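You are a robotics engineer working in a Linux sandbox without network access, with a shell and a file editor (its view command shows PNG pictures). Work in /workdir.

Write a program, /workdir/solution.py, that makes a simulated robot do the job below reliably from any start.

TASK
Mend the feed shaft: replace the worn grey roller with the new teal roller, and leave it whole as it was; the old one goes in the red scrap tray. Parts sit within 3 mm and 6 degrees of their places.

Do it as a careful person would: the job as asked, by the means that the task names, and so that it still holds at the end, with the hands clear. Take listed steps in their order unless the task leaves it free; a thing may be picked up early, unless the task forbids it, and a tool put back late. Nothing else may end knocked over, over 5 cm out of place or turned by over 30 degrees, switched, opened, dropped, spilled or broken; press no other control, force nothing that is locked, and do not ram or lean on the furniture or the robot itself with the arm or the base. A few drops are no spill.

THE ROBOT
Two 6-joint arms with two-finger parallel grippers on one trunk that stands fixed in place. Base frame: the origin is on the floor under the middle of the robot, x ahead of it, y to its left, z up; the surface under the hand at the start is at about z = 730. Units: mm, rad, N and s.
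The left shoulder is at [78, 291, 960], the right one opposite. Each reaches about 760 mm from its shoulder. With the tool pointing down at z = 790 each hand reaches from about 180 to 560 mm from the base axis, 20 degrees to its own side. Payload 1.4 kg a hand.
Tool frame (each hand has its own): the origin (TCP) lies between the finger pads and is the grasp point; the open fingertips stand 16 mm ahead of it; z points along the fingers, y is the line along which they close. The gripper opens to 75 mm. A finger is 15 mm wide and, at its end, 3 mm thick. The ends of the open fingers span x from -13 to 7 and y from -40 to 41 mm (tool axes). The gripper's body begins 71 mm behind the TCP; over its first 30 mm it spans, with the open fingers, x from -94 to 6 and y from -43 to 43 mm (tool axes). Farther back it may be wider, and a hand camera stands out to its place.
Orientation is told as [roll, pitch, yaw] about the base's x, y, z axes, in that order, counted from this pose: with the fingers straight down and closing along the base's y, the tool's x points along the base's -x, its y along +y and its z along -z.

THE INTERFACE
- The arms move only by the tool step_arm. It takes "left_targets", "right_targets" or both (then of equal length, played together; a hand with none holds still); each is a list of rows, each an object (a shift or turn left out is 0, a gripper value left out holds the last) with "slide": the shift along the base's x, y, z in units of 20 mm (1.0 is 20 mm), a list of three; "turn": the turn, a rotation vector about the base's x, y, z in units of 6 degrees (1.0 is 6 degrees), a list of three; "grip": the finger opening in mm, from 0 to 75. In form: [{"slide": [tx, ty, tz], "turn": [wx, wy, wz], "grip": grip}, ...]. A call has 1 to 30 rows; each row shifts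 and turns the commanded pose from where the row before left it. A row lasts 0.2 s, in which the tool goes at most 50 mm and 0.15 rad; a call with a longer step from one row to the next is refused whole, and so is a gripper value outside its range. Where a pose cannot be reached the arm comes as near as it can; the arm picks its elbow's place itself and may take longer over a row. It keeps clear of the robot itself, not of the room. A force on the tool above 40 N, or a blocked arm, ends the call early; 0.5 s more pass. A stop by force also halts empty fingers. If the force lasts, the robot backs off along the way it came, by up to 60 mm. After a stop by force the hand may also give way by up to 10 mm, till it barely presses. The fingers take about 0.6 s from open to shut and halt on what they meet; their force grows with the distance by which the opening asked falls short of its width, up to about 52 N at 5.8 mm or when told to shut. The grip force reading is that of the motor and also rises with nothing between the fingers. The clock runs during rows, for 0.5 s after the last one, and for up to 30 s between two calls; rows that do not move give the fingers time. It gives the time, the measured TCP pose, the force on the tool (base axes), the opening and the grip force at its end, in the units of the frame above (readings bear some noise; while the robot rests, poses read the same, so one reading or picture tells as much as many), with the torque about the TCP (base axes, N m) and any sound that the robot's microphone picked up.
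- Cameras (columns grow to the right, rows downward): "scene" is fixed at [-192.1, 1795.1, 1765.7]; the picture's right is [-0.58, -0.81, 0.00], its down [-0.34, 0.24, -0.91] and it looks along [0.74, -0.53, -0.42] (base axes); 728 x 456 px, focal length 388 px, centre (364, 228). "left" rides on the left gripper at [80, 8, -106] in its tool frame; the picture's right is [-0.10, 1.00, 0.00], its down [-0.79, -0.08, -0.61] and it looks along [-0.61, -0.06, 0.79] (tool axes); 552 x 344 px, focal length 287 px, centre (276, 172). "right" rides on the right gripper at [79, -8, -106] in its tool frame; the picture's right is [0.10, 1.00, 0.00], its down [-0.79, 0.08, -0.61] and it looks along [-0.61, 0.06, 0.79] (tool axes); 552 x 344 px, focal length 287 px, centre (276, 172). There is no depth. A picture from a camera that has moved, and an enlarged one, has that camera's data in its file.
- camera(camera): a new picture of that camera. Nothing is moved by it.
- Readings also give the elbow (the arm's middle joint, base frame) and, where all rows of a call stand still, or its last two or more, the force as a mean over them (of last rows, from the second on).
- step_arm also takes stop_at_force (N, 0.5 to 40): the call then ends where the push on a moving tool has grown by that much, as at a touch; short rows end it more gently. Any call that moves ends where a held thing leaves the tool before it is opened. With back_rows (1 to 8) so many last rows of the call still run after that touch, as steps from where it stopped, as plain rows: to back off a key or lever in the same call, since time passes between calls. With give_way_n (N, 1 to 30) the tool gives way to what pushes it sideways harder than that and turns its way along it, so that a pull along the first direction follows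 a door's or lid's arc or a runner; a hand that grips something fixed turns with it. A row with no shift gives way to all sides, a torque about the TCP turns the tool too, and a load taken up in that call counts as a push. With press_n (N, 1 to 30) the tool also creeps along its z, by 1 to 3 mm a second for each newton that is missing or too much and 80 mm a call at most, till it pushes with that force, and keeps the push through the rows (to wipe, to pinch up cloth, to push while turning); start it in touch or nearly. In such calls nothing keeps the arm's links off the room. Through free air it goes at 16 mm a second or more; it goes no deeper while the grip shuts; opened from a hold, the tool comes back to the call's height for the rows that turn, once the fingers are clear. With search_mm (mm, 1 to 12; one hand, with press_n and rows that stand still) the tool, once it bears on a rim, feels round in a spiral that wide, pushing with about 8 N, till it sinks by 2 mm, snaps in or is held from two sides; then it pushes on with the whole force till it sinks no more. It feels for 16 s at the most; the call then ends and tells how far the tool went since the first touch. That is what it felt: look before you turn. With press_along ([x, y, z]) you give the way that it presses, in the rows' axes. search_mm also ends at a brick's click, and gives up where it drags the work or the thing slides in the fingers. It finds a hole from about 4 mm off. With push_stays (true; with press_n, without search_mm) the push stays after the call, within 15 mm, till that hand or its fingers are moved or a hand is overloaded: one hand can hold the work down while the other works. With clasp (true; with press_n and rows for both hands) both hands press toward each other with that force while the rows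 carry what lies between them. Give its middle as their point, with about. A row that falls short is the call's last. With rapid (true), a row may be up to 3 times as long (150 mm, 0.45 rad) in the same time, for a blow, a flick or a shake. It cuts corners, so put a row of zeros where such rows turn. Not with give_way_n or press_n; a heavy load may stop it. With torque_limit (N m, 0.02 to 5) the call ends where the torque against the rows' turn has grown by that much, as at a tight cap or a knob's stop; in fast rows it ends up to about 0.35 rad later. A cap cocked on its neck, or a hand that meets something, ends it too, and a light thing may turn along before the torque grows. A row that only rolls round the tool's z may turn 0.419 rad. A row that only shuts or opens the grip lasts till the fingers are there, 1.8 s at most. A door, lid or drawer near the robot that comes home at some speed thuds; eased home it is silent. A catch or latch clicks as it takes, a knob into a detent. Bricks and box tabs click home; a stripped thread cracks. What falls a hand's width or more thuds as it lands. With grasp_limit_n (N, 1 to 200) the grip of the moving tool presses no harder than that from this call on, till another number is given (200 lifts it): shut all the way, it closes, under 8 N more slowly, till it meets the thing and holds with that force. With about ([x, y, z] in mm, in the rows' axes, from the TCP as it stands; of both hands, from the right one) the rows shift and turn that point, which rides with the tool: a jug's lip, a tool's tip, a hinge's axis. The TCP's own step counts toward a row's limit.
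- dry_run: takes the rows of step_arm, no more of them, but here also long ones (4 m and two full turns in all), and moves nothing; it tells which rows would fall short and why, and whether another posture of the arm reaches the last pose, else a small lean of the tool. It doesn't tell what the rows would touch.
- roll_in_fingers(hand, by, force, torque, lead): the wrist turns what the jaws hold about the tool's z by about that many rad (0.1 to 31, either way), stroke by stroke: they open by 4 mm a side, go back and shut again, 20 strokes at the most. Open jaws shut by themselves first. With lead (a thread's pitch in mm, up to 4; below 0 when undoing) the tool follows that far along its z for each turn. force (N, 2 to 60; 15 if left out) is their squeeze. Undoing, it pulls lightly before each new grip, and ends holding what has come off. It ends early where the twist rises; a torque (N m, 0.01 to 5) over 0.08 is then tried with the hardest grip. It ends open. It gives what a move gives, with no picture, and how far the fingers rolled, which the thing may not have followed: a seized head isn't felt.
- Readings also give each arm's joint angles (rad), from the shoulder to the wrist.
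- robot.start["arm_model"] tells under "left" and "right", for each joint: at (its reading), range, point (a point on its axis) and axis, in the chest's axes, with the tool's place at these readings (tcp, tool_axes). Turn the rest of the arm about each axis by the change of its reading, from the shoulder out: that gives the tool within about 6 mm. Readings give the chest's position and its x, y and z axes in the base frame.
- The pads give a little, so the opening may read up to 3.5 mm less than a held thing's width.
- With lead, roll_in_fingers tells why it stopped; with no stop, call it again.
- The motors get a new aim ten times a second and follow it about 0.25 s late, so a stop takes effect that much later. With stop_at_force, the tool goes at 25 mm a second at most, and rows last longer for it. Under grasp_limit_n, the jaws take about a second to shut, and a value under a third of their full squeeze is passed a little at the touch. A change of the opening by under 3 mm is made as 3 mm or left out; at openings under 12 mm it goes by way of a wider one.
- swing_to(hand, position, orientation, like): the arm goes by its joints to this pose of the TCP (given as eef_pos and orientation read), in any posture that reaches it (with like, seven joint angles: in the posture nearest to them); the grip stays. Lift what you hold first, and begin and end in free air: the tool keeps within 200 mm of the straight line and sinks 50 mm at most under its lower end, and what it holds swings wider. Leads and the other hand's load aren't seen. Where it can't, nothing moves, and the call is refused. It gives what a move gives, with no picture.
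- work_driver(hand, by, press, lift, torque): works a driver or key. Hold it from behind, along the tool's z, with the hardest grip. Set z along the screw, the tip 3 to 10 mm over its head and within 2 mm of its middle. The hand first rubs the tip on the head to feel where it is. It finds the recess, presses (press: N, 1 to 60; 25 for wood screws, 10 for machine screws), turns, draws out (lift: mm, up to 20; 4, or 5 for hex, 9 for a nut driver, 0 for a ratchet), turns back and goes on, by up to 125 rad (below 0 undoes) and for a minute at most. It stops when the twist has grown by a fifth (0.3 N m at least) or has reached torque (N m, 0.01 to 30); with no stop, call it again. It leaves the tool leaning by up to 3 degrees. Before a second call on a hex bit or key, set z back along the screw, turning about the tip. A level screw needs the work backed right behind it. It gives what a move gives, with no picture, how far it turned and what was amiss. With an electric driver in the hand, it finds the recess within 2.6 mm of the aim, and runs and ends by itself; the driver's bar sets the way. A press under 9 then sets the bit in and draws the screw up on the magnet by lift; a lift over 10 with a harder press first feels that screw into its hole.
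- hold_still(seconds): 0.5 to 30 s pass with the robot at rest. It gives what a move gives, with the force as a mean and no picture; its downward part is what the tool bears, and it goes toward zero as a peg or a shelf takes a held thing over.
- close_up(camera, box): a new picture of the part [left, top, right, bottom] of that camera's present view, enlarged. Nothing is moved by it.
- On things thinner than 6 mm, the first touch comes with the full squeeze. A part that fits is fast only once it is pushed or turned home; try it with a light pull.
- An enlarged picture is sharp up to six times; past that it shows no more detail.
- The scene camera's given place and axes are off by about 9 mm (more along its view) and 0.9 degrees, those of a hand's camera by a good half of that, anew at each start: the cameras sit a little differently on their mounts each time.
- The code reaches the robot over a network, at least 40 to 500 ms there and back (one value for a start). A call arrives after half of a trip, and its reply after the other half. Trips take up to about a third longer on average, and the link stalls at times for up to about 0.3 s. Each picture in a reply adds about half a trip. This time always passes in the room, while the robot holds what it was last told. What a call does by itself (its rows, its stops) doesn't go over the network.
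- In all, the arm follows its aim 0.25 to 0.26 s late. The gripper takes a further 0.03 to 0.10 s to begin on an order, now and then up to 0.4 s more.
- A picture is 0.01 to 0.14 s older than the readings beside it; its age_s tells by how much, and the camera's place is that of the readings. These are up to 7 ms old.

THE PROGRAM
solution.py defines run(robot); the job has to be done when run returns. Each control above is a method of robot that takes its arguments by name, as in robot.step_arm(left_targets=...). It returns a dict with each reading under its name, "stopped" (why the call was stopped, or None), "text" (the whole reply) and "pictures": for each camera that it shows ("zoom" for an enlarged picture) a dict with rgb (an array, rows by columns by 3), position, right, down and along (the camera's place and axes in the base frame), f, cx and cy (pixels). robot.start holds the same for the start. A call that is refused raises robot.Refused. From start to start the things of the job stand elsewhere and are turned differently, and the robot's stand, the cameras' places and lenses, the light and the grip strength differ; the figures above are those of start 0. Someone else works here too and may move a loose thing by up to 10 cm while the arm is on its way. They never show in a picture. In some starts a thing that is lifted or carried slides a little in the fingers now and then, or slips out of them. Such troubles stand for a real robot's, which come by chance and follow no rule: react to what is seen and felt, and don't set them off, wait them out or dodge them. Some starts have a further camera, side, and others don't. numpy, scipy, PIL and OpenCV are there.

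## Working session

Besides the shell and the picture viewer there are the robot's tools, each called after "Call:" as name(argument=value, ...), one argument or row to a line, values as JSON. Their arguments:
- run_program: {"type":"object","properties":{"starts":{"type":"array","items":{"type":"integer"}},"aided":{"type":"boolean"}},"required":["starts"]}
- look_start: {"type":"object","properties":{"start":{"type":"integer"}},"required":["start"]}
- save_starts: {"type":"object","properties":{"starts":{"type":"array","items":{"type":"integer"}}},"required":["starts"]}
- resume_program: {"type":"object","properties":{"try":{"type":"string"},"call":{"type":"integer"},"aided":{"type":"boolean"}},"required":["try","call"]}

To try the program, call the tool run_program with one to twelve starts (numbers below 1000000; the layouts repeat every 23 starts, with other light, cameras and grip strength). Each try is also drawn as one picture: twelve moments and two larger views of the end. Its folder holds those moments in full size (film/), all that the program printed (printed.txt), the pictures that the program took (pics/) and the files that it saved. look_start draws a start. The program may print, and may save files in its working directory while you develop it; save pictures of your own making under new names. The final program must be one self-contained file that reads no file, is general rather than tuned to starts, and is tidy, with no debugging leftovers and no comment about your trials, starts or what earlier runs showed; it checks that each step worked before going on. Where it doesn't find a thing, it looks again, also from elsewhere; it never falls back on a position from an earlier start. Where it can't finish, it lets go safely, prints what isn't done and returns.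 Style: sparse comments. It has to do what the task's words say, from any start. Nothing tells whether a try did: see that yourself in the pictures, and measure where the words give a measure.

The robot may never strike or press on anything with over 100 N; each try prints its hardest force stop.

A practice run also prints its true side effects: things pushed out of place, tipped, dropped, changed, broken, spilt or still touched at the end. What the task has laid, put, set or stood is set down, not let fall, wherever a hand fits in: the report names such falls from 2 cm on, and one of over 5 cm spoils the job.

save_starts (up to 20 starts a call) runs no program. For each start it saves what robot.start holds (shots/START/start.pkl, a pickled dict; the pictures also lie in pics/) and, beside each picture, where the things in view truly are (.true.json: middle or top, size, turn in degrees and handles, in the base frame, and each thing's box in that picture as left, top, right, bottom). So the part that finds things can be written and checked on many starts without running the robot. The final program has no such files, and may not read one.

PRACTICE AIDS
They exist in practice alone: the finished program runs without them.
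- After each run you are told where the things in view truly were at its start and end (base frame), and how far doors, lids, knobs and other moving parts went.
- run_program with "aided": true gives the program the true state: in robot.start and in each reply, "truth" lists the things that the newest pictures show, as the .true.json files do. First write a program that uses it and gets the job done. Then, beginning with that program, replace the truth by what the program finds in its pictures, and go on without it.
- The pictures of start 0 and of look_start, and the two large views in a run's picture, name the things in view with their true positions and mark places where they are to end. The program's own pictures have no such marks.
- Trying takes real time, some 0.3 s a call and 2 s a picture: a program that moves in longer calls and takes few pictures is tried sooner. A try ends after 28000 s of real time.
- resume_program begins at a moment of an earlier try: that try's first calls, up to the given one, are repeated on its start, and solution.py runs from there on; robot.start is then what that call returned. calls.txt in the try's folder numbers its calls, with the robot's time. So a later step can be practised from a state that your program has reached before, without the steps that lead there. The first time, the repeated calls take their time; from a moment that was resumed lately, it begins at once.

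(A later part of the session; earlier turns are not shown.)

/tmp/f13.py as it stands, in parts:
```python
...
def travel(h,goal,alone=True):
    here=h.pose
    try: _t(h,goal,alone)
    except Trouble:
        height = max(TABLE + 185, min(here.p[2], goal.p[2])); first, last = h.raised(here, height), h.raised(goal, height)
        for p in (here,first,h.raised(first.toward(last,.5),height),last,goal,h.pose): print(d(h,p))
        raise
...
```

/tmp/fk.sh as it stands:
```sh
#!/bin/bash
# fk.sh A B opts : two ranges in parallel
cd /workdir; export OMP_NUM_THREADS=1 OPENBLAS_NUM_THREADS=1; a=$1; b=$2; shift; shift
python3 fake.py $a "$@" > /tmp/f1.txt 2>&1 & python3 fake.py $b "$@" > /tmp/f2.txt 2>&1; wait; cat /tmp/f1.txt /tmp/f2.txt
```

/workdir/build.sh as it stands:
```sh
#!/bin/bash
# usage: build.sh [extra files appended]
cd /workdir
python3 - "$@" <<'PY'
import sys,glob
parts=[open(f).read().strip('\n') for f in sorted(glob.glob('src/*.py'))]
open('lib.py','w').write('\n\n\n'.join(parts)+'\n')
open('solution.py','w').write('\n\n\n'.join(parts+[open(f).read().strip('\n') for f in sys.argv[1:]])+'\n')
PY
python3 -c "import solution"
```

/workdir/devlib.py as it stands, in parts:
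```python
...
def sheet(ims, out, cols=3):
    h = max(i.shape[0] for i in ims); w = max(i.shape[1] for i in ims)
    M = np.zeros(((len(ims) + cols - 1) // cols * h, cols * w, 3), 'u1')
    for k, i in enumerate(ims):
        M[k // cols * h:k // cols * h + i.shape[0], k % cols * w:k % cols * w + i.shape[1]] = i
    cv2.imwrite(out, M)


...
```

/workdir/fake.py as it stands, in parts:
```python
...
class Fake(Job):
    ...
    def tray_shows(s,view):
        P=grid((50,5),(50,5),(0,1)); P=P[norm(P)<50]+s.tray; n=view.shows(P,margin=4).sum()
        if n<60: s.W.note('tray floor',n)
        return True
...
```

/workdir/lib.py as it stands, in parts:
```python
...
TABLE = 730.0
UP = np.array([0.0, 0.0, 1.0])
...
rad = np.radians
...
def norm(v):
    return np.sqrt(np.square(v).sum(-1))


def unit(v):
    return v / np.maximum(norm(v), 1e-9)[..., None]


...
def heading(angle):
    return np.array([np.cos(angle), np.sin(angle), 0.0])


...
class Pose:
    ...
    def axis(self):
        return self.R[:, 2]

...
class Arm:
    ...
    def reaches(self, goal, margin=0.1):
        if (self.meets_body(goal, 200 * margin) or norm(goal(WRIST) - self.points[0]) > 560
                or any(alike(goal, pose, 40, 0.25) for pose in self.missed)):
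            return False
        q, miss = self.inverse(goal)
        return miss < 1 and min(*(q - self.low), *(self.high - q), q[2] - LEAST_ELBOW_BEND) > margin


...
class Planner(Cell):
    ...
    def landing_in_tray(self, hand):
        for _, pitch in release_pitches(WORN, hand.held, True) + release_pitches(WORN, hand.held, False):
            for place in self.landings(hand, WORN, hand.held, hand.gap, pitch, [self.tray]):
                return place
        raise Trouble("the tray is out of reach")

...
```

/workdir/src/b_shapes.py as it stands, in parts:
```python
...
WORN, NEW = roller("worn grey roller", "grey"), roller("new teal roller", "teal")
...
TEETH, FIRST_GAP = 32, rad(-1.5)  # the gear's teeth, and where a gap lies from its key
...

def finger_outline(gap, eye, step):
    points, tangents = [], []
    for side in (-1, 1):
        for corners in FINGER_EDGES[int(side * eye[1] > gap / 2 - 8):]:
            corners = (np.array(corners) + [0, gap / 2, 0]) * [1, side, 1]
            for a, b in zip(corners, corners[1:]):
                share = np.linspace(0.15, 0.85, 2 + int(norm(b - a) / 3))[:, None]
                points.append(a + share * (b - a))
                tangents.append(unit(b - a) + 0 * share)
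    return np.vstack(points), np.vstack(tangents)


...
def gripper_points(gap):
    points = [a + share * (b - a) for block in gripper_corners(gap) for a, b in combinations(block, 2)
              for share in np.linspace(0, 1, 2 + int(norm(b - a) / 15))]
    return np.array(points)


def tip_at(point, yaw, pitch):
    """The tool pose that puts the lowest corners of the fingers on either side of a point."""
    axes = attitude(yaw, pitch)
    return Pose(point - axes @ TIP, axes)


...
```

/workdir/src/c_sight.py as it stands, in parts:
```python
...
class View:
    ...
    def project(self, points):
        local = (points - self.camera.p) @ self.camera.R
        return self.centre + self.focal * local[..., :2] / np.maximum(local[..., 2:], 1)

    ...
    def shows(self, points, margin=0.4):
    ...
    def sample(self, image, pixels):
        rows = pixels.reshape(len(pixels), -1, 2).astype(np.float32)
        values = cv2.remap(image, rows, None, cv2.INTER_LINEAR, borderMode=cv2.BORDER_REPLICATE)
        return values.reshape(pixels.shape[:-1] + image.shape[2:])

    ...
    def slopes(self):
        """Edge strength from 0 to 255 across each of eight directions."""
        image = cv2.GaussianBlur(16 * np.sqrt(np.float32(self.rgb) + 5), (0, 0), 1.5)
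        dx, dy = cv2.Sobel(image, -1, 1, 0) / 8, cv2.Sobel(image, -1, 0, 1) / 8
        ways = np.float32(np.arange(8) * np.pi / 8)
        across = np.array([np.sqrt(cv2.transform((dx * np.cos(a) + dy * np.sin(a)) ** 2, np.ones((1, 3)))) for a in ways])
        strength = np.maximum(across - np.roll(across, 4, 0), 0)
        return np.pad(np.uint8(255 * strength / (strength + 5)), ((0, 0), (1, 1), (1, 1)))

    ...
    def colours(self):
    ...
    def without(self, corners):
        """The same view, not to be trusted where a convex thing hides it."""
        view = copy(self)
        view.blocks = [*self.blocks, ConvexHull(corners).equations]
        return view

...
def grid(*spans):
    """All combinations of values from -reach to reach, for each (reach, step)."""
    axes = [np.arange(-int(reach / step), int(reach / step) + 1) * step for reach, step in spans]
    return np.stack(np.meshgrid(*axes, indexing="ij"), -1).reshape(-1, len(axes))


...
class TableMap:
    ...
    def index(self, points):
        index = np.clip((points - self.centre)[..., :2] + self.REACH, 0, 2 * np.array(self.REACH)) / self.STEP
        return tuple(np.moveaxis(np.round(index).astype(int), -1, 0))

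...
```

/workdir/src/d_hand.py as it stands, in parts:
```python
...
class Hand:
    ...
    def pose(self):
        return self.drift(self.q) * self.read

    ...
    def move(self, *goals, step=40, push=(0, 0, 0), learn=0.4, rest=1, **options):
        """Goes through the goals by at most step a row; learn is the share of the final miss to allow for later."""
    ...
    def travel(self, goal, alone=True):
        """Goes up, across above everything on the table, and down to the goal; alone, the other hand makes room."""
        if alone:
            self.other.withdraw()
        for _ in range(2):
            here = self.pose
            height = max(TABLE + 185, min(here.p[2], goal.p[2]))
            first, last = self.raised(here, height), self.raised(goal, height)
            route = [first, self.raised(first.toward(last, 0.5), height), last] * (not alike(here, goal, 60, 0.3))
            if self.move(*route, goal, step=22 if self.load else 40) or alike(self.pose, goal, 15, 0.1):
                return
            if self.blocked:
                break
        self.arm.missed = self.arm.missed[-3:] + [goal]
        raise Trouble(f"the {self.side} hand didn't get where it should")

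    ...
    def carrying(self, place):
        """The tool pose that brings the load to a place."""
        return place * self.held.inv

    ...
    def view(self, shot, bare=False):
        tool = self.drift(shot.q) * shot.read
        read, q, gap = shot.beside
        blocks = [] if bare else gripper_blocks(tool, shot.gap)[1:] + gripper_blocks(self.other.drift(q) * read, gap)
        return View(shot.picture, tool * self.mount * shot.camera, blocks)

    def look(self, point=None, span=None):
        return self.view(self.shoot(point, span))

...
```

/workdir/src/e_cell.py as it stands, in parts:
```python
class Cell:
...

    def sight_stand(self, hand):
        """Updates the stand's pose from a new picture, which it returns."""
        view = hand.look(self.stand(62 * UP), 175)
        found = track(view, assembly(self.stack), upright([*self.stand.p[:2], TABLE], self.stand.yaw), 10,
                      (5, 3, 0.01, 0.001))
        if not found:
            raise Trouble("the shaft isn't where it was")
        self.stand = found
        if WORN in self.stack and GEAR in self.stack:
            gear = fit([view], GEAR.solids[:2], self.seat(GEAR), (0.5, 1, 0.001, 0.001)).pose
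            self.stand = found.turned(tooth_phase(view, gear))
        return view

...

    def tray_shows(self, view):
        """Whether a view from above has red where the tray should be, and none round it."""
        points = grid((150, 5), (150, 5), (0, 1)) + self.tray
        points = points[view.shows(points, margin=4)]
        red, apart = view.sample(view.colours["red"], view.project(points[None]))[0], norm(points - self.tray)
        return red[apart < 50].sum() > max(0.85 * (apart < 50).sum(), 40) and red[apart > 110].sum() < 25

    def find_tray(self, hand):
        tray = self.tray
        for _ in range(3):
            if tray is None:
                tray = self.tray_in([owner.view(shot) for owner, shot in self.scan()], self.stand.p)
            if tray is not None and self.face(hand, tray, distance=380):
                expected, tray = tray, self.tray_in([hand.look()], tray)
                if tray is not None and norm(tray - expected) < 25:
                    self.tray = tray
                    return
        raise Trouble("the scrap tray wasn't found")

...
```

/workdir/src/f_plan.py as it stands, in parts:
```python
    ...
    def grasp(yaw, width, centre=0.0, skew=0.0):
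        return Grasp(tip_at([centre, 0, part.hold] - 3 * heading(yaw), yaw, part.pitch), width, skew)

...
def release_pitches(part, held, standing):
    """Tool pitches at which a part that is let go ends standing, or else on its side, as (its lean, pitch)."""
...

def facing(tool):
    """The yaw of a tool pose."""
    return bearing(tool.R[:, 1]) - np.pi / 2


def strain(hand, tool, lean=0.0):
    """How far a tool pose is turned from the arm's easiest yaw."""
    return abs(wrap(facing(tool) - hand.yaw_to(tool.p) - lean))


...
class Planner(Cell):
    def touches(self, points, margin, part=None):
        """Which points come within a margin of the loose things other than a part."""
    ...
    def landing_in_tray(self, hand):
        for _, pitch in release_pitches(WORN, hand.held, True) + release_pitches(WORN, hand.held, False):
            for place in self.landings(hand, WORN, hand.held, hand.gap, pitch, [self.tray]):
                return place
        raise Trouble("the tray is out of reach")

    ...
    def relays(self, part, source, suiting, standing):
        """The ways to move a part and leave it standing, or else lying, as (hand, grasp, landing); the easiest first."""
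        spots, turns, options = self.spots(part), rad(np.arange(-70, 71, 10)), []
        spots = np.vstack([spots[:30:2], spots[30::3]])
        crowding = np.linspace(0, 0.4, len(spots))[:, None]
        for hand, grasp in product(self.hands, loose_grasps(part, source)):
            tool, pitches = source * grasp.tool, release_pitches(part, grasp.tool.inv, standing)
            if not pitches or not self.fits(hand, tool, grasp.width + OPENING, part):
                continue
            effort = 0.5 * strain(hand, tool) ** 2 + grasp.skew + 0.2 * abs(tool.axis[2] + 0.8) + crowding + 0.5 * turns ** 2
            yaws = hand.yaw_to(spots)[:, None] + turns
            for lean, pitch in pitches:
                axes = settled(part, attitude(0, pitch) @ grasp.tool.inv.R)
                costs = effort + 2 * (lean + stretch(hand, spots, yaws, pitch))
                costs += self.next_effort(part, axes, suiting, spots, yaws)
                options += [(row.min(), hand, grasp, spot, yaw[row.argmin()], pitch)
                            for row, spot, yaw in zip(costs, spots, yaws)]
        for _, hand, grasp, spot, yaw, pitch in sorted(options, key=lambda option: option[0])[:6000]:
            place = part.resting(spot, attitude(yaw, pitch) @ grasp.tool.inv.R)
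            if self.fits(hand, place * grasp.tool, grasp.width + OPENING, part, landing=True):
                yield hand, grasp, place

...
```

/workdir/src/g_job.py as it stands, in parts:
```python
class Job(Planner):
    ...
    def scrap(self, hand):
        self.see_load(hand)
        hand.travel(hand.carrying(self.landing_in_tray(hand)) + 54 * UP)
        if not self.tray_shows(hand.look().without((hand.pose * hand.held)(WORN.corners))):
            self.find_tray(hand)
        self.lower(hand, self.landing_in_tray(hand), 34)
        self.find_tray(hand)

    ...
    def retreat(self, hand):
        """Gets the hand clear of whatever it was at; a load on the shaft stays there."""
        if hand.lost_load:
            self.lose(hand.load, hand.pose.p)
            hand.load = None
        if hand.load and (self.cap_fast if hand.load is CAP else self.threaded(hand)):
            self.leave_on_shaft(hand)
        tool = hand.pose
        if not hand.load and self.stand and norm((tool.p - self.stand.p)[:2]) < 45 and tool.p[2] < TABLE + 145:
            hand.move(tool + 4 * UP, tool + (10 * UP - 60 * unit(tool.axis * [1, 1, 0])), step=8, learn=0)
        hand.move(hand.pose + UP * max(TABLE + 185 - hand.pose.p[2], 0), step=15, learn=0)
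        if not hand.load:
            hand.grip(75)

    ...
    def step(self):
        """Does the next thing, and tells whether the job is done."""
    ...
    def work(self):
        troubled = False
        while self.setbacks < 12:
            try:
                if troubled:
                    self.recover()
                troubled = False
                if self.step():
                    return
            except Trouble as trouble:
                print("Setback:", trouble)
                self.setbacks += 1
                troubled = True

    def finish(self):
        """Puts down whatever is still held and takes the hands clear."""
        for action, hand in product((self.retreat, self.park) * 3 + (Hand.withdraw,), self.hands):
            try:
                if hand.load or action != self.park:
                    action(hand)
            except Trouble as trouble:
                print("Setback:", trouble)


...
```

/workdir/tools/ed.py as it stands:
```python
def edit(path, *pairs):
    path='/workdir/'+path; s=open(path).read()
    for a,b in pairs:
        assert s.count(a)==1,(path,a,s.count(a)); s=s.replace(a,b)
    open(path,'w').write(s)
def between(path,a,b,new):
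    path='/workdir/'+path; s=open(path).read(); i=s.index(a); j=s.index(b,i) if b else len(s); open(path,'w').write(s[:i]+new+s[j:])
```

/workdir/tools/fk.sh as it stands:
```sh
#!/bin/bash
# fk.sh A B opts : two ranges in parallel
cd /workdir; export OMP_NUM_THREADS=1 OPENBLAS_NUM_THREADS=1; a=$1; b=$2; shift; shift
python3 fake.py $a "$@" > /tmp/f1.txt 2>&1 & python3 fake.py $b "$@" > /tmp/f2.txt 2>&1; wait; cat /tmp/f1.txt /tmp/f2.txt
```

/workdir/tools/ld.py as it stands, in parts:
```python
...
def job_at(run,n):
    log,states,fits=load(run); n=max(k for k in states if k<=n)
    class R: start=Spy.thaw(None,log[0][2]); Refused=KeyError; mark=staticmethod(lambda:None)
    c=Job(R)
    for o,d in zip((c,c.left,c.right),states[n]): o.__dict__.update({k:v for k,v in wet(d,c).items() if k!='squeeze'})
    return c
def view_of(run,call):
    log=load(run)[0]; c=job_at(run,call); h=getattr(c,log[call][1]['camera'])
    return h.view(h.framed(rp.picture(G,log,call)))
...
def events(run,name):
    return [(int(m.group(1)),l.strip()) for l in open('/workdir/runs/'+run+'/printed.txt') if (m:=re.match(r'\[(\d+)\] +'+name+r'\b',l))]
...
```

```bash
cd /workdir; python3 - <<'EOF'
exec(open('/tmp/ed.py').read())
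edit('src/d_hand.py',('''        for _ in range(2):
            here = self.pose
            height = max(TABLE + 185, min(here.p[2], goal.p[2]))
''','''        for extra in (0, 70):
            here = self.pose
            height = max(TABLE + 185, min(here.p[2], goal.p[2])) + extra
'''))
between('src/e_cell.py','    def tray_shows','    def find_tray','''    def tray_shows(self, view):
        """Whether a view has red where the far half of the tray should be, and none beyond it."""
        shifts = grid((150, 5), (150, 5), (0, 1))
        points = self.tray + 28 * UP + shifts
        seen = view.shows(points, margin=4) & (shifts @ (self.tray - view.camera.p) > 0)
        red = view.sample(view.colours["red"], view.project(points[None]))[0]
        inner, outer = red[seen & (norm(shifts) < 48)], red[seen & (norm(shifts) > 98)]
        return len(inner) > 20 and inner.mean() > 0.85 and outer.sum() < 10

''')
s=open('/workdir/fake.py').read()
s=s.replace("P=grid((50,5),(50,5),(0,1)); P=P[norm(P)<50]+s.tray; n=view.shows(P,margin=4).sum()\n        if n<60","P=grid((50,5),(50,5),(0,1)); P=P[(norm(P)<48)&(P@(s.tray-view.camera.p)>0)]+s.tray+28*UP; n=view.shows(P,margin=4).sum()\n        if n<100")
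open('/workdir/fake.py','w').write(s)
EOF
./build.sh devlib.py exp.py; python3 fake.py 13 0 2 | cut -c1-300
cat > /tmp/tt.py <<'EOF'
exec(open('/tmp/ld.py').read())
import glob,os
for r in sorted(glob.glob('/workdir/runs/04[23]*/rec.pkl')):
    run=r.split('/')[-2]; n=events(run,'find_tray')[0][0]; c=job_at(run,n); t=c.tray.copy(); v=view_of(run,n); out=[c.tray_shows(v)]
    for d in (15,25,35,50):
        k=0
        for a in range(8): c.tray=t+d*heading(a*np.pi/4); k+=c.tray_shows(v)
        out.append(int(k))
    print(run[4:],out,end='; ')
EOF
python3 /tmp/tt.py
```

```text
13 ok picks 11 [183, 182, 64, 37, 89] calls 217 t 443 cpu 7 short left miss 0 [ 165.  217. 1143.] @take_off; tray floor 92 @
0 ok picks 10 [160, 132, 104, 188] calls 203 t 415 cpu 5 
2 ok picks 11 [192, 91, 160, 33, 162] calls 216 t 442 cpu 7 tray floor 92 @; HIT leaflet right @pick<pick
start11 [np.False_, 0, 0, 0, 2]; start14 [np.False_, 3, 3, 3, 0]; start15 [np.False_, 0, 0, 1, 0]; start16 [np.False_, 0, 0, 2, 1]; start17 [np.False_, 0, 0, 1, 1]; start19 [np.False_, 0, 2, 2, 1]; start32 [np.False_, 0, 0, 0, 0]; start4 [np.False_, 0, 1, 2, 1]; start41 [np.False_, 0, 0, 2, 1]; start6 [np.False_, 0, 2, 2, 1]; start7 [np.False_, 0, 2, 2, 1]; start8 [np.False_, 0, 2, 2, 2]; start23 [np.False_, 3, 3, 2, 0]; start24 [np.False_, 0, 2, 2, 1]; start25 [np.False_, 0, 0, 0, 0]; start26 [np.False_, 0, 0, 2, 1]; start28 [np.False_, 0, 2, 2, 0]; start30 [np.False_, 3, 3, 3, 1]; start33 [np.False_, 1, 2, 2, 0]; start35 [np.False_, 0, 2, 2, 1]; start36 [np.False_, 0, 0, 0, 0]; 
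```

```bash
cd /workdir; cat > /tmp/tt2.py <<'EOF'
exec(open('/tmp/ld.py').read())
ims=[]
for run in ('042_start11','042_start14','043_start25','043_start33'):
    n=events(run,'find_tray')[0][0]; c=job_at(run,n); view=view_of(run,n)
    shifts = grid((150, 5), (150, 5), (0, 1)); points = c.tray + 28 * UP + shifts
    seen = view.shows(points, margin=4) & (shifts @ (c.tray - view.camera.p) > 0)
    px=view.project(points); red = view.sample(view.colours["red"], px[None])[0]
    im=view.rgb[...,::-1].copy()
    for p,r,a,s in zip(px,red,norm(shifts),seen):
        if s and (a<48 or a>98): cv2.circle(im,tuple(p.astype(int).tolist()),1,(0,255,0) if r==(a<48) else (255,0,255),-1)
    print(red[seen&(norm(shifts)<48)].mean(),red[seen&(norm(shifts)>98)].sum())
    ims.append(im)
sheet(ims,'v/a.png',2)
EOF
python3 /tmp/tt2.py
```

```text
0.15827338129496402 0
0.7054794520547946 0
0.06766917293233082 0
0.5625 0
```

View /workdir/v/a.png

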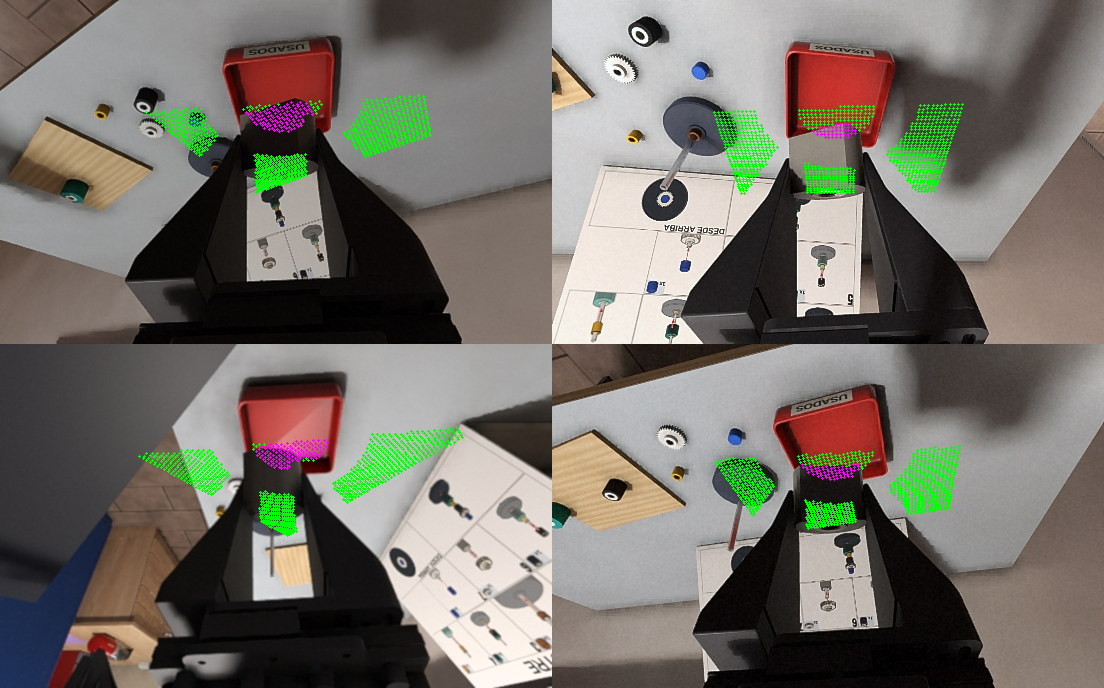

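```bash
cd /workdir; sed -i "s/events(run,'find_tray')\[0\]/events(run,'find_tray')[1]/; s/out=\[c.tray_shows(v)\]/out=[int(c.tray_shows(v))]/" /tmp/tt.py; python3 /tmp/tt.py
```

```text
start11 [1, 4, 2, 0, 0]; start14 [1, 4, 0, 0, 0]; start15 [0, 4, 0, 0, 0]; start16 [0, 3, 0, 0, 0]; start17 [1, 5, 0, 0, 0]; start19 [0, 2, 0, 0, 0]; start32 [0, 0, 0, 0, 0]; start4 [1, 5, 1, 0, 0]; start41 [0, 3, 0, 0, 0]; start6 [1, 4, 1, 0, 0]; start7 [1, 4, 1, 0, 0]; start8 [1, 4, 1, 0, 0]; start23 [0, 4, 0, 0, 0]; start24 [1, 4, 1, 0, 0]; start25 [0, 0, 0, 0, 0]; start26 [0, 1, 0, 0, 0]; start28 [0, 0, 0, 0, 0]; start30 [1, 4, 1, 0, 0]; start33 [0, 2, 0, 0, 0]; start35 [0, 0, 0, 0, 0]; start36 [0, 0, 0, 0, 0]; 
```

```bash
cd /workdir; sed -i 's/inner.mean() > 0.85/inner.mean() > 0.75/' src/e_cell.py; ./build.sh devlib.py exp.py; sed -i "s/events(run,'find_tray')\[1\]/events(run,'find_tray')[0]/; s/v=view_of(run,n);/v=view_of(run,n); h=replayer(run,n).left; v=v.without((h.pose*h.held)(WORN.corners));/" /tmp/tt.py; python3 /tmp/tt.py
```

```text
start11 [0, 0, 2, 2, 2]; start14 [1, 7, 4, 3, 1]; start15 [1, 4, 4, 2, 0]; start16 [0, 3, 3, 3, 1]; start17 [0, 0, 3, 2, 1]; start19 [0, 5, 5, 2, 1]; start32 [0, 0, 0, 0, 0]; start4 [0, 4, 3, 3, 1]; start41 [0, 3, 4, 3, 1]; start6 [1, 5, 3, 3, 2]; start7 [0, 3, 3, 3, 1]; start8 [0, 3, 2, 2, 2]; start23 [1, 5, 4, 2, 1]; start24 [0, 2, 3, 2, 2]; start25 [0, 0, 0, 0, 0]; start26 [0, 3, 3, 2, 1]; start28 [1, 5, 5, 2, 1]; start30 [1, 5, 4, 3, 1]; start33 [0, 4, 5, 2, 1]; start35 [0, 4, 4, 2, 1]; start36 [0, 0, 0, 0, 0]; 
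```

```bash
cd /workdir; python3 - <<'EOF'
exec(open('/tmp/ed.py').read())
between('src/e_cell.py','    def tray_shows','    def find_tray','')
edit('src/g_job.py',('''        hand.travel(hand.carrying(self.landing_in_tray(hand)) + 54 * UP)
        if not self.tray_shows(hand.look().without((hand.pose * hand.held)(WORN.corners))):
            self.find_tray(hand)
''',''))
s=open('/workdir/fake.py').read(); i=s.index('    def tray_shows'); j=s.index('    def sight_stand'); open('/workdir/fake.py','w').write(s[:i]+s[j:])
EOF
./build.sh devlib.py exp.py; python3 fake.py 9 drop=new v max=16 | cut -c1-200 | tail -22 & python3 fake.py 2 drop=new v max=16 | cut -c1-200 | tail -22 > /tmp/f2.txt; wait; cat /tmp/f2.txt
```

```text
   down [556.3 -94.6 753.5] [ 0.8 -0.6  0. ] pitch 25 facing 51
pick right new teal roller [556.3 -94.6 749.3] [ 0.8 -0.6 -0. ] yaw -38 pitch 36 facing -39 strain 60
   down [ 581.9 -109.2  749.3] [ 0.9  0.3 -0. ] pitch 36 facing 20
pick right new teal roller [ 581.9 -109.2  749.3] [ 0.9  0.3 -0. ] yaw 21 pitch 36 facing 20 strain 0
   down [ 553.9 -123.1  749.3] [0.9 0.3 0. ] pitch 36 facing 20
pick right new teal roller [ 553.9 -123.1  749.3] [ 0.9  0.3 -0. ] yaw 21 pitch 36 facing 20 strain 0
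   down [ 581.9 -109.2  749.3] [0.9 0.3 0. ] pitch 36 facing 20
pick right new teal roller [ 581.9 -109.2  749.3] [ 0.9  0.3 -0. ] yaw 21 pitch 36 facing 20 strain 0
   down [ 553.9 -123.1  749.3] [0.9 0.3 0. ] pitch 36 facing 20
Setback: the new teal roller can't be taken the right way round
pick right new teal roller [ 553.9 -123.1  749.3] [ 0.9  0.3 -0. ] yaw 21 pitch 36 facing 20 strain 0
   down [ 581.9 -109.2  749.3] [ 0.9  0.3 -0. ] pitch 36 facing 20
pick right new teal roller [ 581.9 -109.2  749.3] [ 0.9  0.3 -0. ] yaw 21 pitch 36 facing 20 strain 0
   down [ 553.9 -123.1  749.3] [0.9 0.3 0. ] pitch 36 facing 20
pick right new teal roller [ 553.9 -123.1  749.3] [ 0.9  0.3 -0. ] yaw 21 pitch 36 facing 20 strain 0
   down [ 581.9 -109.2  749.3] [ 0.9  0.3 -0. ] pitch 36 facing 20
pick right new teal roller [ 581.9 -109.2  749.3] [ 0.9  0.3 -0. ] yaw 21 pitch 36 facing 20 strain 0
   down [ 581.9 -109.2  749.3] [ 0.9  0.3 -0. ] pitch 36 facing 20
pick right new teal roller [ 581.9 -109.2  749.3] [0.9 0.3 0. ] yaw 21 pitch 36 facing 20 strain 0
Setback: too many
   down [ 581.9 -109.2  749.3] [ 0.9  0.3 -0. ] pitch 36 facing 20
9 UNDONE picks 17 [184, 55, 65, 144, 95, 73, 81] calls 283 t 586 cpu 68 (slip) new teal roller [529.  33. 740.] [1. 0. 0.] @put_on
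   ! HIT leaflet right @pick<pick
   ! (slip) new teal roller [ 447. -156.  730.] [0. 0. 1.] @put_on
Setback: the new teal roller slipped out of the right hand
pick right new teal roller [ 447.  -156.2  730. ] [0. 0. 1.] yaw 0 pitch 36 facing 90 strain 70
   down [ 601. -131.  739.] [-0.  0.  1.] pitch 36 facing -23
pick right new teal roller [ 601. -131.  739.] [-0.  0.  1.] yaw -113 pitch 36 facing 56 strain 40
pick left spacer [321. -61. 730.] [0. 0. 1.] yaw -164 pitch 30 facing -84 strain 30
pick left feed roller [391.  51. 730.] [0. 0. 1.] yaw -127 pitch 30 facing -47 strain 10
pick left gear [349.  -5. 730.] [ 0. -0.  1.] yaw -122 pitch 30 facing -47 strain 0
pick left cap [447.  37. 730.] [0. 0. 1.] yaw -124 pitch 30 facing -44 strain 10
2 ok picks 13 [192, 91, 160, 33, 162, 190] calls 246 t 510 cpu 10 HIT leaflet right @pick<pick; (slip) new teal roller [ 447. -156.  730.] [0. 0. 1.] @put_on
```

```bash
cd /workdir; ./build.sh; awk 'length>120{print FILENAME":"FNR": "length": "$0}' src/*.py; python3 -m pyflakes solution.py 2>&1 | head; python3 - <<'EOF'
import re,ast
s=open('/workdir/solution.py').read(); t=ast.parse(s)
names=set()
for n in ast.walk(t):
    if isinstance(n,(ast.FunctionDef,ast.ClassDef)): names.add(n.name)
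    if isinstance(n,ast.Name) and isinstance(n.ctx,ast.Store): names.add(n.id)
    if isinstance(n,ast.Attribute) and isinstance(n.ctx,ast.Store): names.add(n.attr)
    if isinstance(n,ast.alias): names.add(n.asname or n.name)
print([n for n in names if len(re.findall(r'\b%s\b'%n,s))<2])
for f in ast.walk(t):
    if isinstance(f,ast.FunctionDef):
        st={n.id for n in ast.walk(f) if isinstance(n,ast.Name) and isinstance(n.ctx,ast.Store)}|{a.arg for a in f.args.args}
        ld={n.id for n in ast.walk(f) if isinstance(n,ast.Name) and isinstance(n.ctx,ast.Load)}
        if st-ld-{'_','self'}: print(f.name,st-ld-{'_'})
EOF
./build.sh devlib.py exp.py; for d in spacer cap; do echo == $d; /tmp/fk.sh 0-9 10-19 drop=$d | grep -v "^[0-9]* ok.*hand$" | cut -c1-260; done
```

```text
src/b_shapes.py:1: 126: # edges names the outlines to rely on: s sides, b bottom, t top, n near rim of an end, c corners of the flat, o a bore's mouth
src/c_sight.py:65: 122:         across = np.array([np.sqrt(cv2.transform((dx * np.cos(a) + dy * np.sin(a)) ** 2, np.ones((1, 3)))) for a in ways])
src/c_sight.py:342: 123:     fits = [(found.count * (found.quality - doubt), found.pose) for found, doubt in fits if found and found.quality > 0.42]
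src/c_sight.py:372: 121:     wave = np.mean((np.roll(shade, 10) - shade) * (seen & np.roll(seen, 10)) * np.exp(1j * TEETH * (angles - FIRST_GAP)))
src/e_cell.py:170: 121:                 best = min(best, (np.abs(np.array(sides) / 128 - 1).max(), np.r_[centre, TABLE + 4]), key=lambda b: b[0])
src/f_plan.py:83: 121:         """Whether the hand can come down to a pose without touching anything but the part; a landing needs more room."""
src/f_plan.py:177: 121:         """The ways to move a part and leave it standing, or else lying, as (hand, grasp, landing); the easiest first."""
src/f_plan.py:185: 125:             effort = 0.5 * strain(hand, tool) ** 2 + grasp.skew + 0.2 * abs(tool.axis[2] + 0.8) + crowding + 0.5 * turns ** 2
src/f_plan.py:220: 121:             if hand.arm.reaches(tool, 0.05) and not self.touches((tool - 12 * heading(yaw))(gripper_points(0)), 8).any():
src/g_job.py:12: 124:         plain = norm(swung.pose.axis - steady.pose.axis) > rad(4) and swung.evidence > steady.evidence + 0.08 * steady.count
src/g_job.py:83: 122:         for _, pitch in release_pitches(part, hand.held, True) + release_pitches(part, hand.held, False) + [(0, rad(25))]:
src/g_job.py:287: 127:         pitch = next((pitch for pitch in rad([15, 22, 30]) if hand.arm.reaches(tip_at(self.stand(top + 50 * UP), yaw, pitch))),
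python3.13: No module named pyflakes
['__sub__', '__mul__', '__add__', '__post_init__', '__call__', 'run']
finger_outline {'step'}
== spacer
2 UNDONE picks 7 [192, 91, 160, 48] calls 201 t 405 cpu 8 (slip) spacer [345. -77. 737.] [-1.  0.  0.] @take_off; Setback: the spacer slipped out of the left hand; HIT leaflet right @pick<pick; Setback: the spacer is out of reach*11
6 ok picks 10 [160, 118, 90, 76] calls 203 t 410 cpu 6 
8 ok picks 11 [104, 118, 76, 62, 48] calls 217 t 441 cpu 7 
10 ok picks 12 [118, 76, 62, 132, 63] calls 255 t 530 cpu 9 (slip) spacer [588. -56. 737.] [-0.9 -0.5  0. ] @take_off; Setback: the spacer slipped out of the left hand; Setback: the spacer is out of reach*3; HIT board right @pick<pick
14 ok picks 10 [125, 184, 73, 64] calls 202 t 414 cpu 6 
== cap
0 ok picks 12 [132, 160, 104, 52, 49] calls 234 t 501 cpu 8 (slip) cap [ 369. -110.  753.] [ 0. -0. -1.] @take_off; Setback: the cap slipped out of the left hand; HIT other hand @withdraw<face
2 ok picks 14 [191, 91, 38, 161, 27, 199, 27] calls 259 t 559 cpu 11 (slip) cap [337. -77. 744.] [ 0. -0. -1.] @take_off; Setback: the cap slipped out of the left hand; HIT other hand @withdraw<face; HIT leaflet right @pick<pick
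3 ok picks 13 [118, 174, 132, 76, 67, 61] calls 244 t 522 cpu 9 (slip) cap [376.  44. 744.] [ 0. -0. -1.] @take_off; Setback: the cap slipped out of the left hand; HIT other hand @withdraw<face
6 ok picks 10 [160, 118, 90, 76] calls 203 t 410 cpu 6 
8 ok picks 11 [104, 118, 76, 62, 48] calls 217 t 441 cpu 7 
9 ok picks 13 [184, 55, 65, 105, 25, 23] calls 247 t 525 cpu 9 (slip) cap [409. -18. 738.] [-0.7  0.7  0. ] @take_off; Setback: the cap slipped out of the left hand; HIT other hand @withdraw<face
10 ok picks 12 [76, 104, 62, 132, 63] calls 253 t 532 cpu 9 (slip) cap [588. -59. 738.] [-1.  -0.3  0. ] @take_off; Setback: the cap slipped out of the left hand; HIT other hand @withdraw<face; Setback: the cap is out of reach*3; HIT board right @pick<pick
11 ok picks 13 [80, 81, 158, 83, 42, 38] calls 246 t 524 cpu 9 (slip) cap [ 350. -169.  753.] [ 0. -0. -1.] @take_off; Setback: the cap slipped out of the left hand; HIT other hand @withdraw<face
12 ok picks 13 [118, 76, 202, 143, 49, 102] calls 247 t 525 cpu 8 (slip) cap [ 524. -215.  738.] [1.  0.3 0. ] @take_off; Setback: the cap slipped out of the left hand; HIT other hand @withdraw<face
14 ok picks 10 [125, 184, 73, 64] calls 202 t 414 cpu 6 
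17 ok picks 13 [117, 65, 89, 79, 48, 30] calls 248 t 524 cpu 9 (slip) cap [387.  -6. 738.] [0.9 0.5 0. ] @take_off; Setback: the cap slipped out of the left hand; HIT other hand @withdraw<face
```

```bash
cd /workdir; python3 - <<'EOF'
exec(open('/tmp/ed.py').read())
edit('src/b_shapes.py',("# edges names the outlines to rely on: s sides, b bottom, t top, n near rim of an end, c corners of the flat, o a bore's mouth",
"# edges, the outlines to rely on: s sides, b bottom, t top, n near rim, c corners of the flat, o mouth of a bore"),
("def finger_outline(gap, eye, step):","def finger_outline(gap, eye, _step):"))
edit('src/c_sight.py',
('''        ways = np.float32(np.arange(8) * np.pi / 8)
        across = np.array([np.sqrt(cv2.transform((dx * np.cos(a) + dy * np.sin(a)) ** 2, np.ones((1, 3)))) for a in ways])
''','''        across = np.array([np.sqrt(cv2.transform((dx * np.cos(way) + dy * np.sin(way)) ** 2, np.ones((1, 3))))
                           for way in np.float32(np.arange(8) * np.pi / 8)])
'''),
('''    fits = [(found.count * (found.quality - doubt), found.pose) for found, doubt in fits if found and found.quality > 0.42]
''','''    fits = [(found.count * (found.quality - doubt), found.pose)
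            for found, doubt in fits if found and found.quality > 0.42]
'''),
('''    wave = np.mean((np.roll(shade, 10) - shade) * (seen & np.roll(seen, 10)) * np.exp(1j * TEETH * (angles - FIRST_GAP)))
''','''    contrast = (np.roll(shade, 10) - shade) * (seen & np.roll(seen, 10))
    wave = np.mean(contrast * np.exp(1j * TEETH * (angles - FIRST_GAP)))
'''))
edit('src/e_cell.py',('''                best = min(best, (np.abs(np.array(sides) / 128 - 1).max(), np.r_[centre, TABLE + 4]), key=lambda b: b[0])
''','''                misfit = np.abs(np.array(sides) / 128 - 1).max()
                if misfit < best[0]:
                    best = (misfit, np.r_[centre, TABLE + 4])
'''))
edit('src/f_plan.py',
("Whether the hand can come down to a pose without touching anything but the part; a landing needs more room.","Whether the hand can come down to a pose and touch nothing but the part; a landing needs more room."),
("The ways to move a part and leave it standing, or else lying, as (hand, grasp, landing); the easiest first.","The ways to move a part and leave it standing, or else lying, as (hand, grasp, landing), easiest first."),
('''            effort = 0.5 * strain(hand, tool) ** 2 + grasp.skew + 0.2 * abs(tool.axis[2] + 0.8) + crowding + 0.5 * turns ** 2
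''','''            effort = 0.5 * (strain(hand, tool) ** 2 + turns ** 2) + 0.2 * abs(tool.axis[2] + 0.8) + grasp.skew + crowding
'''),
('''            if hand.arm.reaches(tool, 0.05) and not self.touches((tool - 12 * heading(yaw))(gripper_points(0)), 8).any():
''','''            points = tool(gripper_points(0)) - 12 * heading(yaw)
            if hand.arm.reaches(tool, 0.05) and not self.touches(points, 8).any():
'''))
edit('src/f_plan.py',('''            effort = 0.5 * (strain(hand, tool) ** 2 + turns ** 2) + 0.2 * abs(tool.axis[2] + 0.8) + grasp.skew + crowding
''','''            effort = 0.5 * strain(hand, tool) ** 2 + 0.2 * abs(tool.axis[2] + 0.8) + grasp.skew + awkward
'''),('''        crowding = np.linspace(0, 0.4, len(spots))[:, None]
''','''        awkward = np.linspace(0, 0.4, len(spots))[:, None] + 0.5 * turns ** 2
'''))
edit('src/g_job.py',
('''        plain = norm(swung.pose.axis - steady.pose.axis) > rad(4) and swung.evidence > steady.evidence + 0.08 * steady.count
        return swung if plain else steady
''','''        angle, gain = norm(swung.pose.axis - steady.pose.axis), swung.evidence - steady.evidence
        return swung if angle > rad(4) and gain > 0.08 * steady.count else steady
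'''),
('''        for _, pitch in release_pitches(part, hand.held, True) + release_pitches(part, hand.held, False) + [(0, rad(25))]:
''','''        for pitch in all_release_pitches(part, hand.held) + [rad(25)]:
'''),
('''        pitch = next((pitch for pitch in rad([15, 22, 30]) if hand.arm.reaches(tip_at(self.stand(top + 50 * UP), yaw, pitch))),
                     rad(36))
''','''        above = self.stand(top + 50 * UP)
        pitch = next((pitch for pitch in rad([15, 22, 30]) if hand.arm.reaches(tip_at(above, yaw, pitch))), rad(36))
'''),
('''            hand.move(tool + 4 * UP, tool + (10 * UP - 60 * unit(tool.axis * [1, 1, 0])), step=8, learn=0)
''','''            way = unit(tool.axis * [1, 1, 0])
            hand.move(tool + 4 * UP, tool + (10 * UP - 55 * way), tool + (60 * UP - 100 * way), step=8, learn=0)
'''),
('''                if self.step():
                    return
            except Trouble as trouble:
''','''                if self.step():
                    return
            except (Trouble, ValueError) as trouble:
'''),
('''                    action(hand)
            except Trouble as trouble:
''','''                    action(hand)
            except (Trouble, ValueError) as trouble:
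'''))
edit('src/f_plan.py',('''def facing(tool):''','''def all_release_pitches(part, held):
    return [pitch for standing in (True, False) for _, pitch in release_pitches(part, held, standing)]


def facing(tool):'''),
("        for _, pitch in release_pitches(WORN, hand.held, True) + release_pitches(WORN, hand.held, False):\n","        for pitch in all_release_pitches(WORN, hand.held):\n"))
EOF
./build.sh devlib.py exp.py; awk 'length>120{print FILENAME":"FNR": "length": "$0}' src/*.py; for d in cap ; do echo == $d; /tmp/fk.sh 0-9 10-19 drop=$d | grep -v "^[0-9]* ok.*hand$" | cut -c1-260; done; /tmp/fk.sh 20-31 32-43 | cut -c1-260
```

```text
== cap
2 ok picks 14 [191, 91, 38, 161, 27, 199, 27] calls 259 t 560 cpu 11 (slip) cap [337. -77. 744.] [ 0. -0. -1.] @take_off; Setback: the cap slipped out of the left hand; HIT leaflet right @pick<pick
6 ok picks 10 [160, 118, 90, 76] calls 203 t 410 cpu 6 
8 ok picks 11 [104, 118, 76, 62, 48] calls 217 t 441 cpu 7 
10 ok picks 12 [76, 104, 62, 132, 63] calls 253 t 533 cpu 9 (slip) cap [588. -59. 738.] [-1.  -0.3  0. ] @take_off; Setback: the cap slipped out of the left hand; Setback: the cap is out of reach*3; HIT board right @pick<pick
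14 ok picks 10 [125, 184, 73, 64] calls 202 t 414 cpu 6 
20 UNDONE picks 5 [122, 181, 62, 150] calls 171 t 334 cpu 8 Setback: the new teal roller is out of reach*12
21 UNDONE picks 0 [] calls 90 t 166 cpu 3 Setback: the shaft is out of reach*12
22 ok picks 10 [177, 105, 56, 46] calls 203 t 416 cpu 6 
23 ok picks 10 [120, 177, 77, 74] calls 203 t 407 cpu 5 
24 ok picks 10 [102, 75, 77, 163] calls 203 t 415 cpu 6 
25 ok picks 11 [114, 83, 67, 173, 78] calls 216 t 442 cpu 7 
26 UNDONE picks 5 [205, 129, 43, 69] calls 171 t 333 cpu 8 Setback: the new teal roller is out of reach*12
27 ok picks 10 [155, 100, 78, 61] calls 202 t 406 cpu 6 
28 ok picks 11 [120, 50, 156, 119, 120] calls 215 t 443 cpu 8 
29 UNDONE picks 5 [190, 52, 49, 121] calls 171 t 334 cpu 8 Setback: the new teal roller is out of reach*12
30 ok picks 11 [158, 102, 75, 76, 106] calls 217 t 446 cpu 8 
31 ok picks 11 [84, 62, 82, 92, 108] calls 216 t 442 cpu 8 
32 ok picks 11 [119, 60, 60, 37, 143] calls 215 t 442 cpu 7 HIT leaflet right @put_on
33 ok picks 10 [130, 199, 49, 70] calls 203 t 419 cpu 6 
34 ok picks 11 [168, 109, 111, 163, 58] calls 215 t 441 cpu 7 
35 ok picks 10 [118, 175, 62, 62] calls 202 t 417 cpu 5 
36 ok picks 11 [102, 120, 61, 77, 59] calls 217 t 441 cpu 7 
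37 ok picks 11 [87, 92, 62, 182, 55] calls 215 t 444 cpu 8 
38 ok picks 11 [126, 109, 74, 63, 108] calls 215 t 435 cpu 7 
39 ok picks 11 [169, 59, 42, 48, 196] calls 215 t 448 cpu 7 
40 UNDONE picks 0 [] calls 90 t 166 cpu 3 Setback: the shaft is out of reach*12
41 ok picks 11 [185, 78, 42, 27, 118] calls 218 t 444 cpu 7 short left miss 0 [ 186.  233. 1142.] @face; short left miss 0 [ 177.  232. 1143.] @take_off
42 ok picks 11 [144, 133, 89, 76, 63] calls 216 t 440 cpu 7 
43 ok picks 11 [84, 64, 98, 192, 61] calls 216 t 449 cpu 8 
```

```bash
cd /workdir; ls; cat build.sh; cat exp_main.py; wc -l src/*; ls runs | tail -20; ls /tmp/*.py /tmp/*.sh
```

```text
build.sh
devlib.py
devlib_old.py
exp.py
exp_main.py
explib.py
fake.py
kin.py
lib.py
mont.py
pics
rp.py
rp_old.py
runs
shots
solution.py
src
start0
tools
v
vis0.py
#!/bin/bash
# usage: build.sh [extra files appended]
cd /workdir
python3 - "$@" <<'PY'
import sys,glob
parts=[open(f).read().strip('\n') for f in sorted(glob.glob('src/*.py'))]
open('lib.py','w').write('\n\n\n'.join(parts)+'\n')
open('solution.py','w').write('\n\n\n'.join(parts+[open(f).read().strip('\n') for f in sys.argv[1:]])+'\n')
PY
python3 -c "import solution"
trace(Job, 'pick', 'set_down', 'take_off', 'scrap', 'put_on', 'press_on_top', 'press_by_sides', 'push_cap', 'find', 'recover', 'check', enter=True)
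trace(Job, 'see_load', 'sight', 'inspect', 'sight_stand', 'gauge', 'pull_cap', 'hold_stand', 'find_tray', 'seated', 'survey', 'find_stand', 'threaded', 'watch')
trace(Hand, 'touch_down', 'close_on', 'feel_down')


def body(c):
    c.work(); c.finish(); say('undone', list(c.left_undone()), 'setbacks', c.setbacks)


run = recorded(body)
  178 src/a_base.py
  224 src/b_shapes.py
  438 src/c_sight.py
  227 src/d_hand.py
  245 src/e_cell.py
  239 src/f_plan.py
  400 src/g_job.py
 1951 total
042_start17
042_start19
042_start32
042_start4
042_start41
042_start6
042_start7
042_start8
043_start23
043_start24
043_start25
043_start26
043_start27
043_start28
043_start29
043_start30
043_start33
043_start34
043_start35
043_start36
/tmp/a.py
/tmp/c.py
/tmp/cap.py
/tmp/capv.py
/tmp/d1.py
/tmp/d2.py
/tmp/d3.py
/tmp/d4.py
/tmp/dbg.py
/tmp/e1.py
/tmp/e2.py
/tmp/e3.py
/tmp/ed.py
/tmp/el.py
/tmp/exp016.py
/tmp/f.py
/tmp/f13.py
/tmp/f2.py
/tmp/fk.sh
/tmp/fr.py
/tmp/g.py
/tmp/gp.py
/tmp/h.py
/tmp/ld.py
/tmp/maps.py
/tmp/mont.py
/tmp/off.py
/tmp/old.py
/tmp/pics.py
/tmp/pl.sh
/tmp/prof.py
/tmp/r.py
/tmp/rd.py
/tmp/replay.py
/tmp/rp.py
/tmp/snap.py
/tmp/sum.py
/tmp/t.py
/tmp/t1.py
/tmp/t2.py
/tmp/t3.py
/tmp/tc.py
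/tmp/tg.py
/tmp/tg2.py
/tmp/tk.py
/tmp/tk2.py
/tmp/tk3.py
/tmp/tk4.py
/tmp/tk5.py
/tmp/tk6.py
/tmp/tk7.py
/tmp/tl.py
/tmp/tp.py
/tmp/tq.py
/tmp/tq2.py
/tmp/tq3.py
/tmp/tr.py
/tmp/ts.py
/tmp/tt.py
/tmp/tt2.py
/tmp/tw.py
/tmp/tw2.py
/tmp/tw3.py
/tmp/ty.py
/tmp/x.py
```

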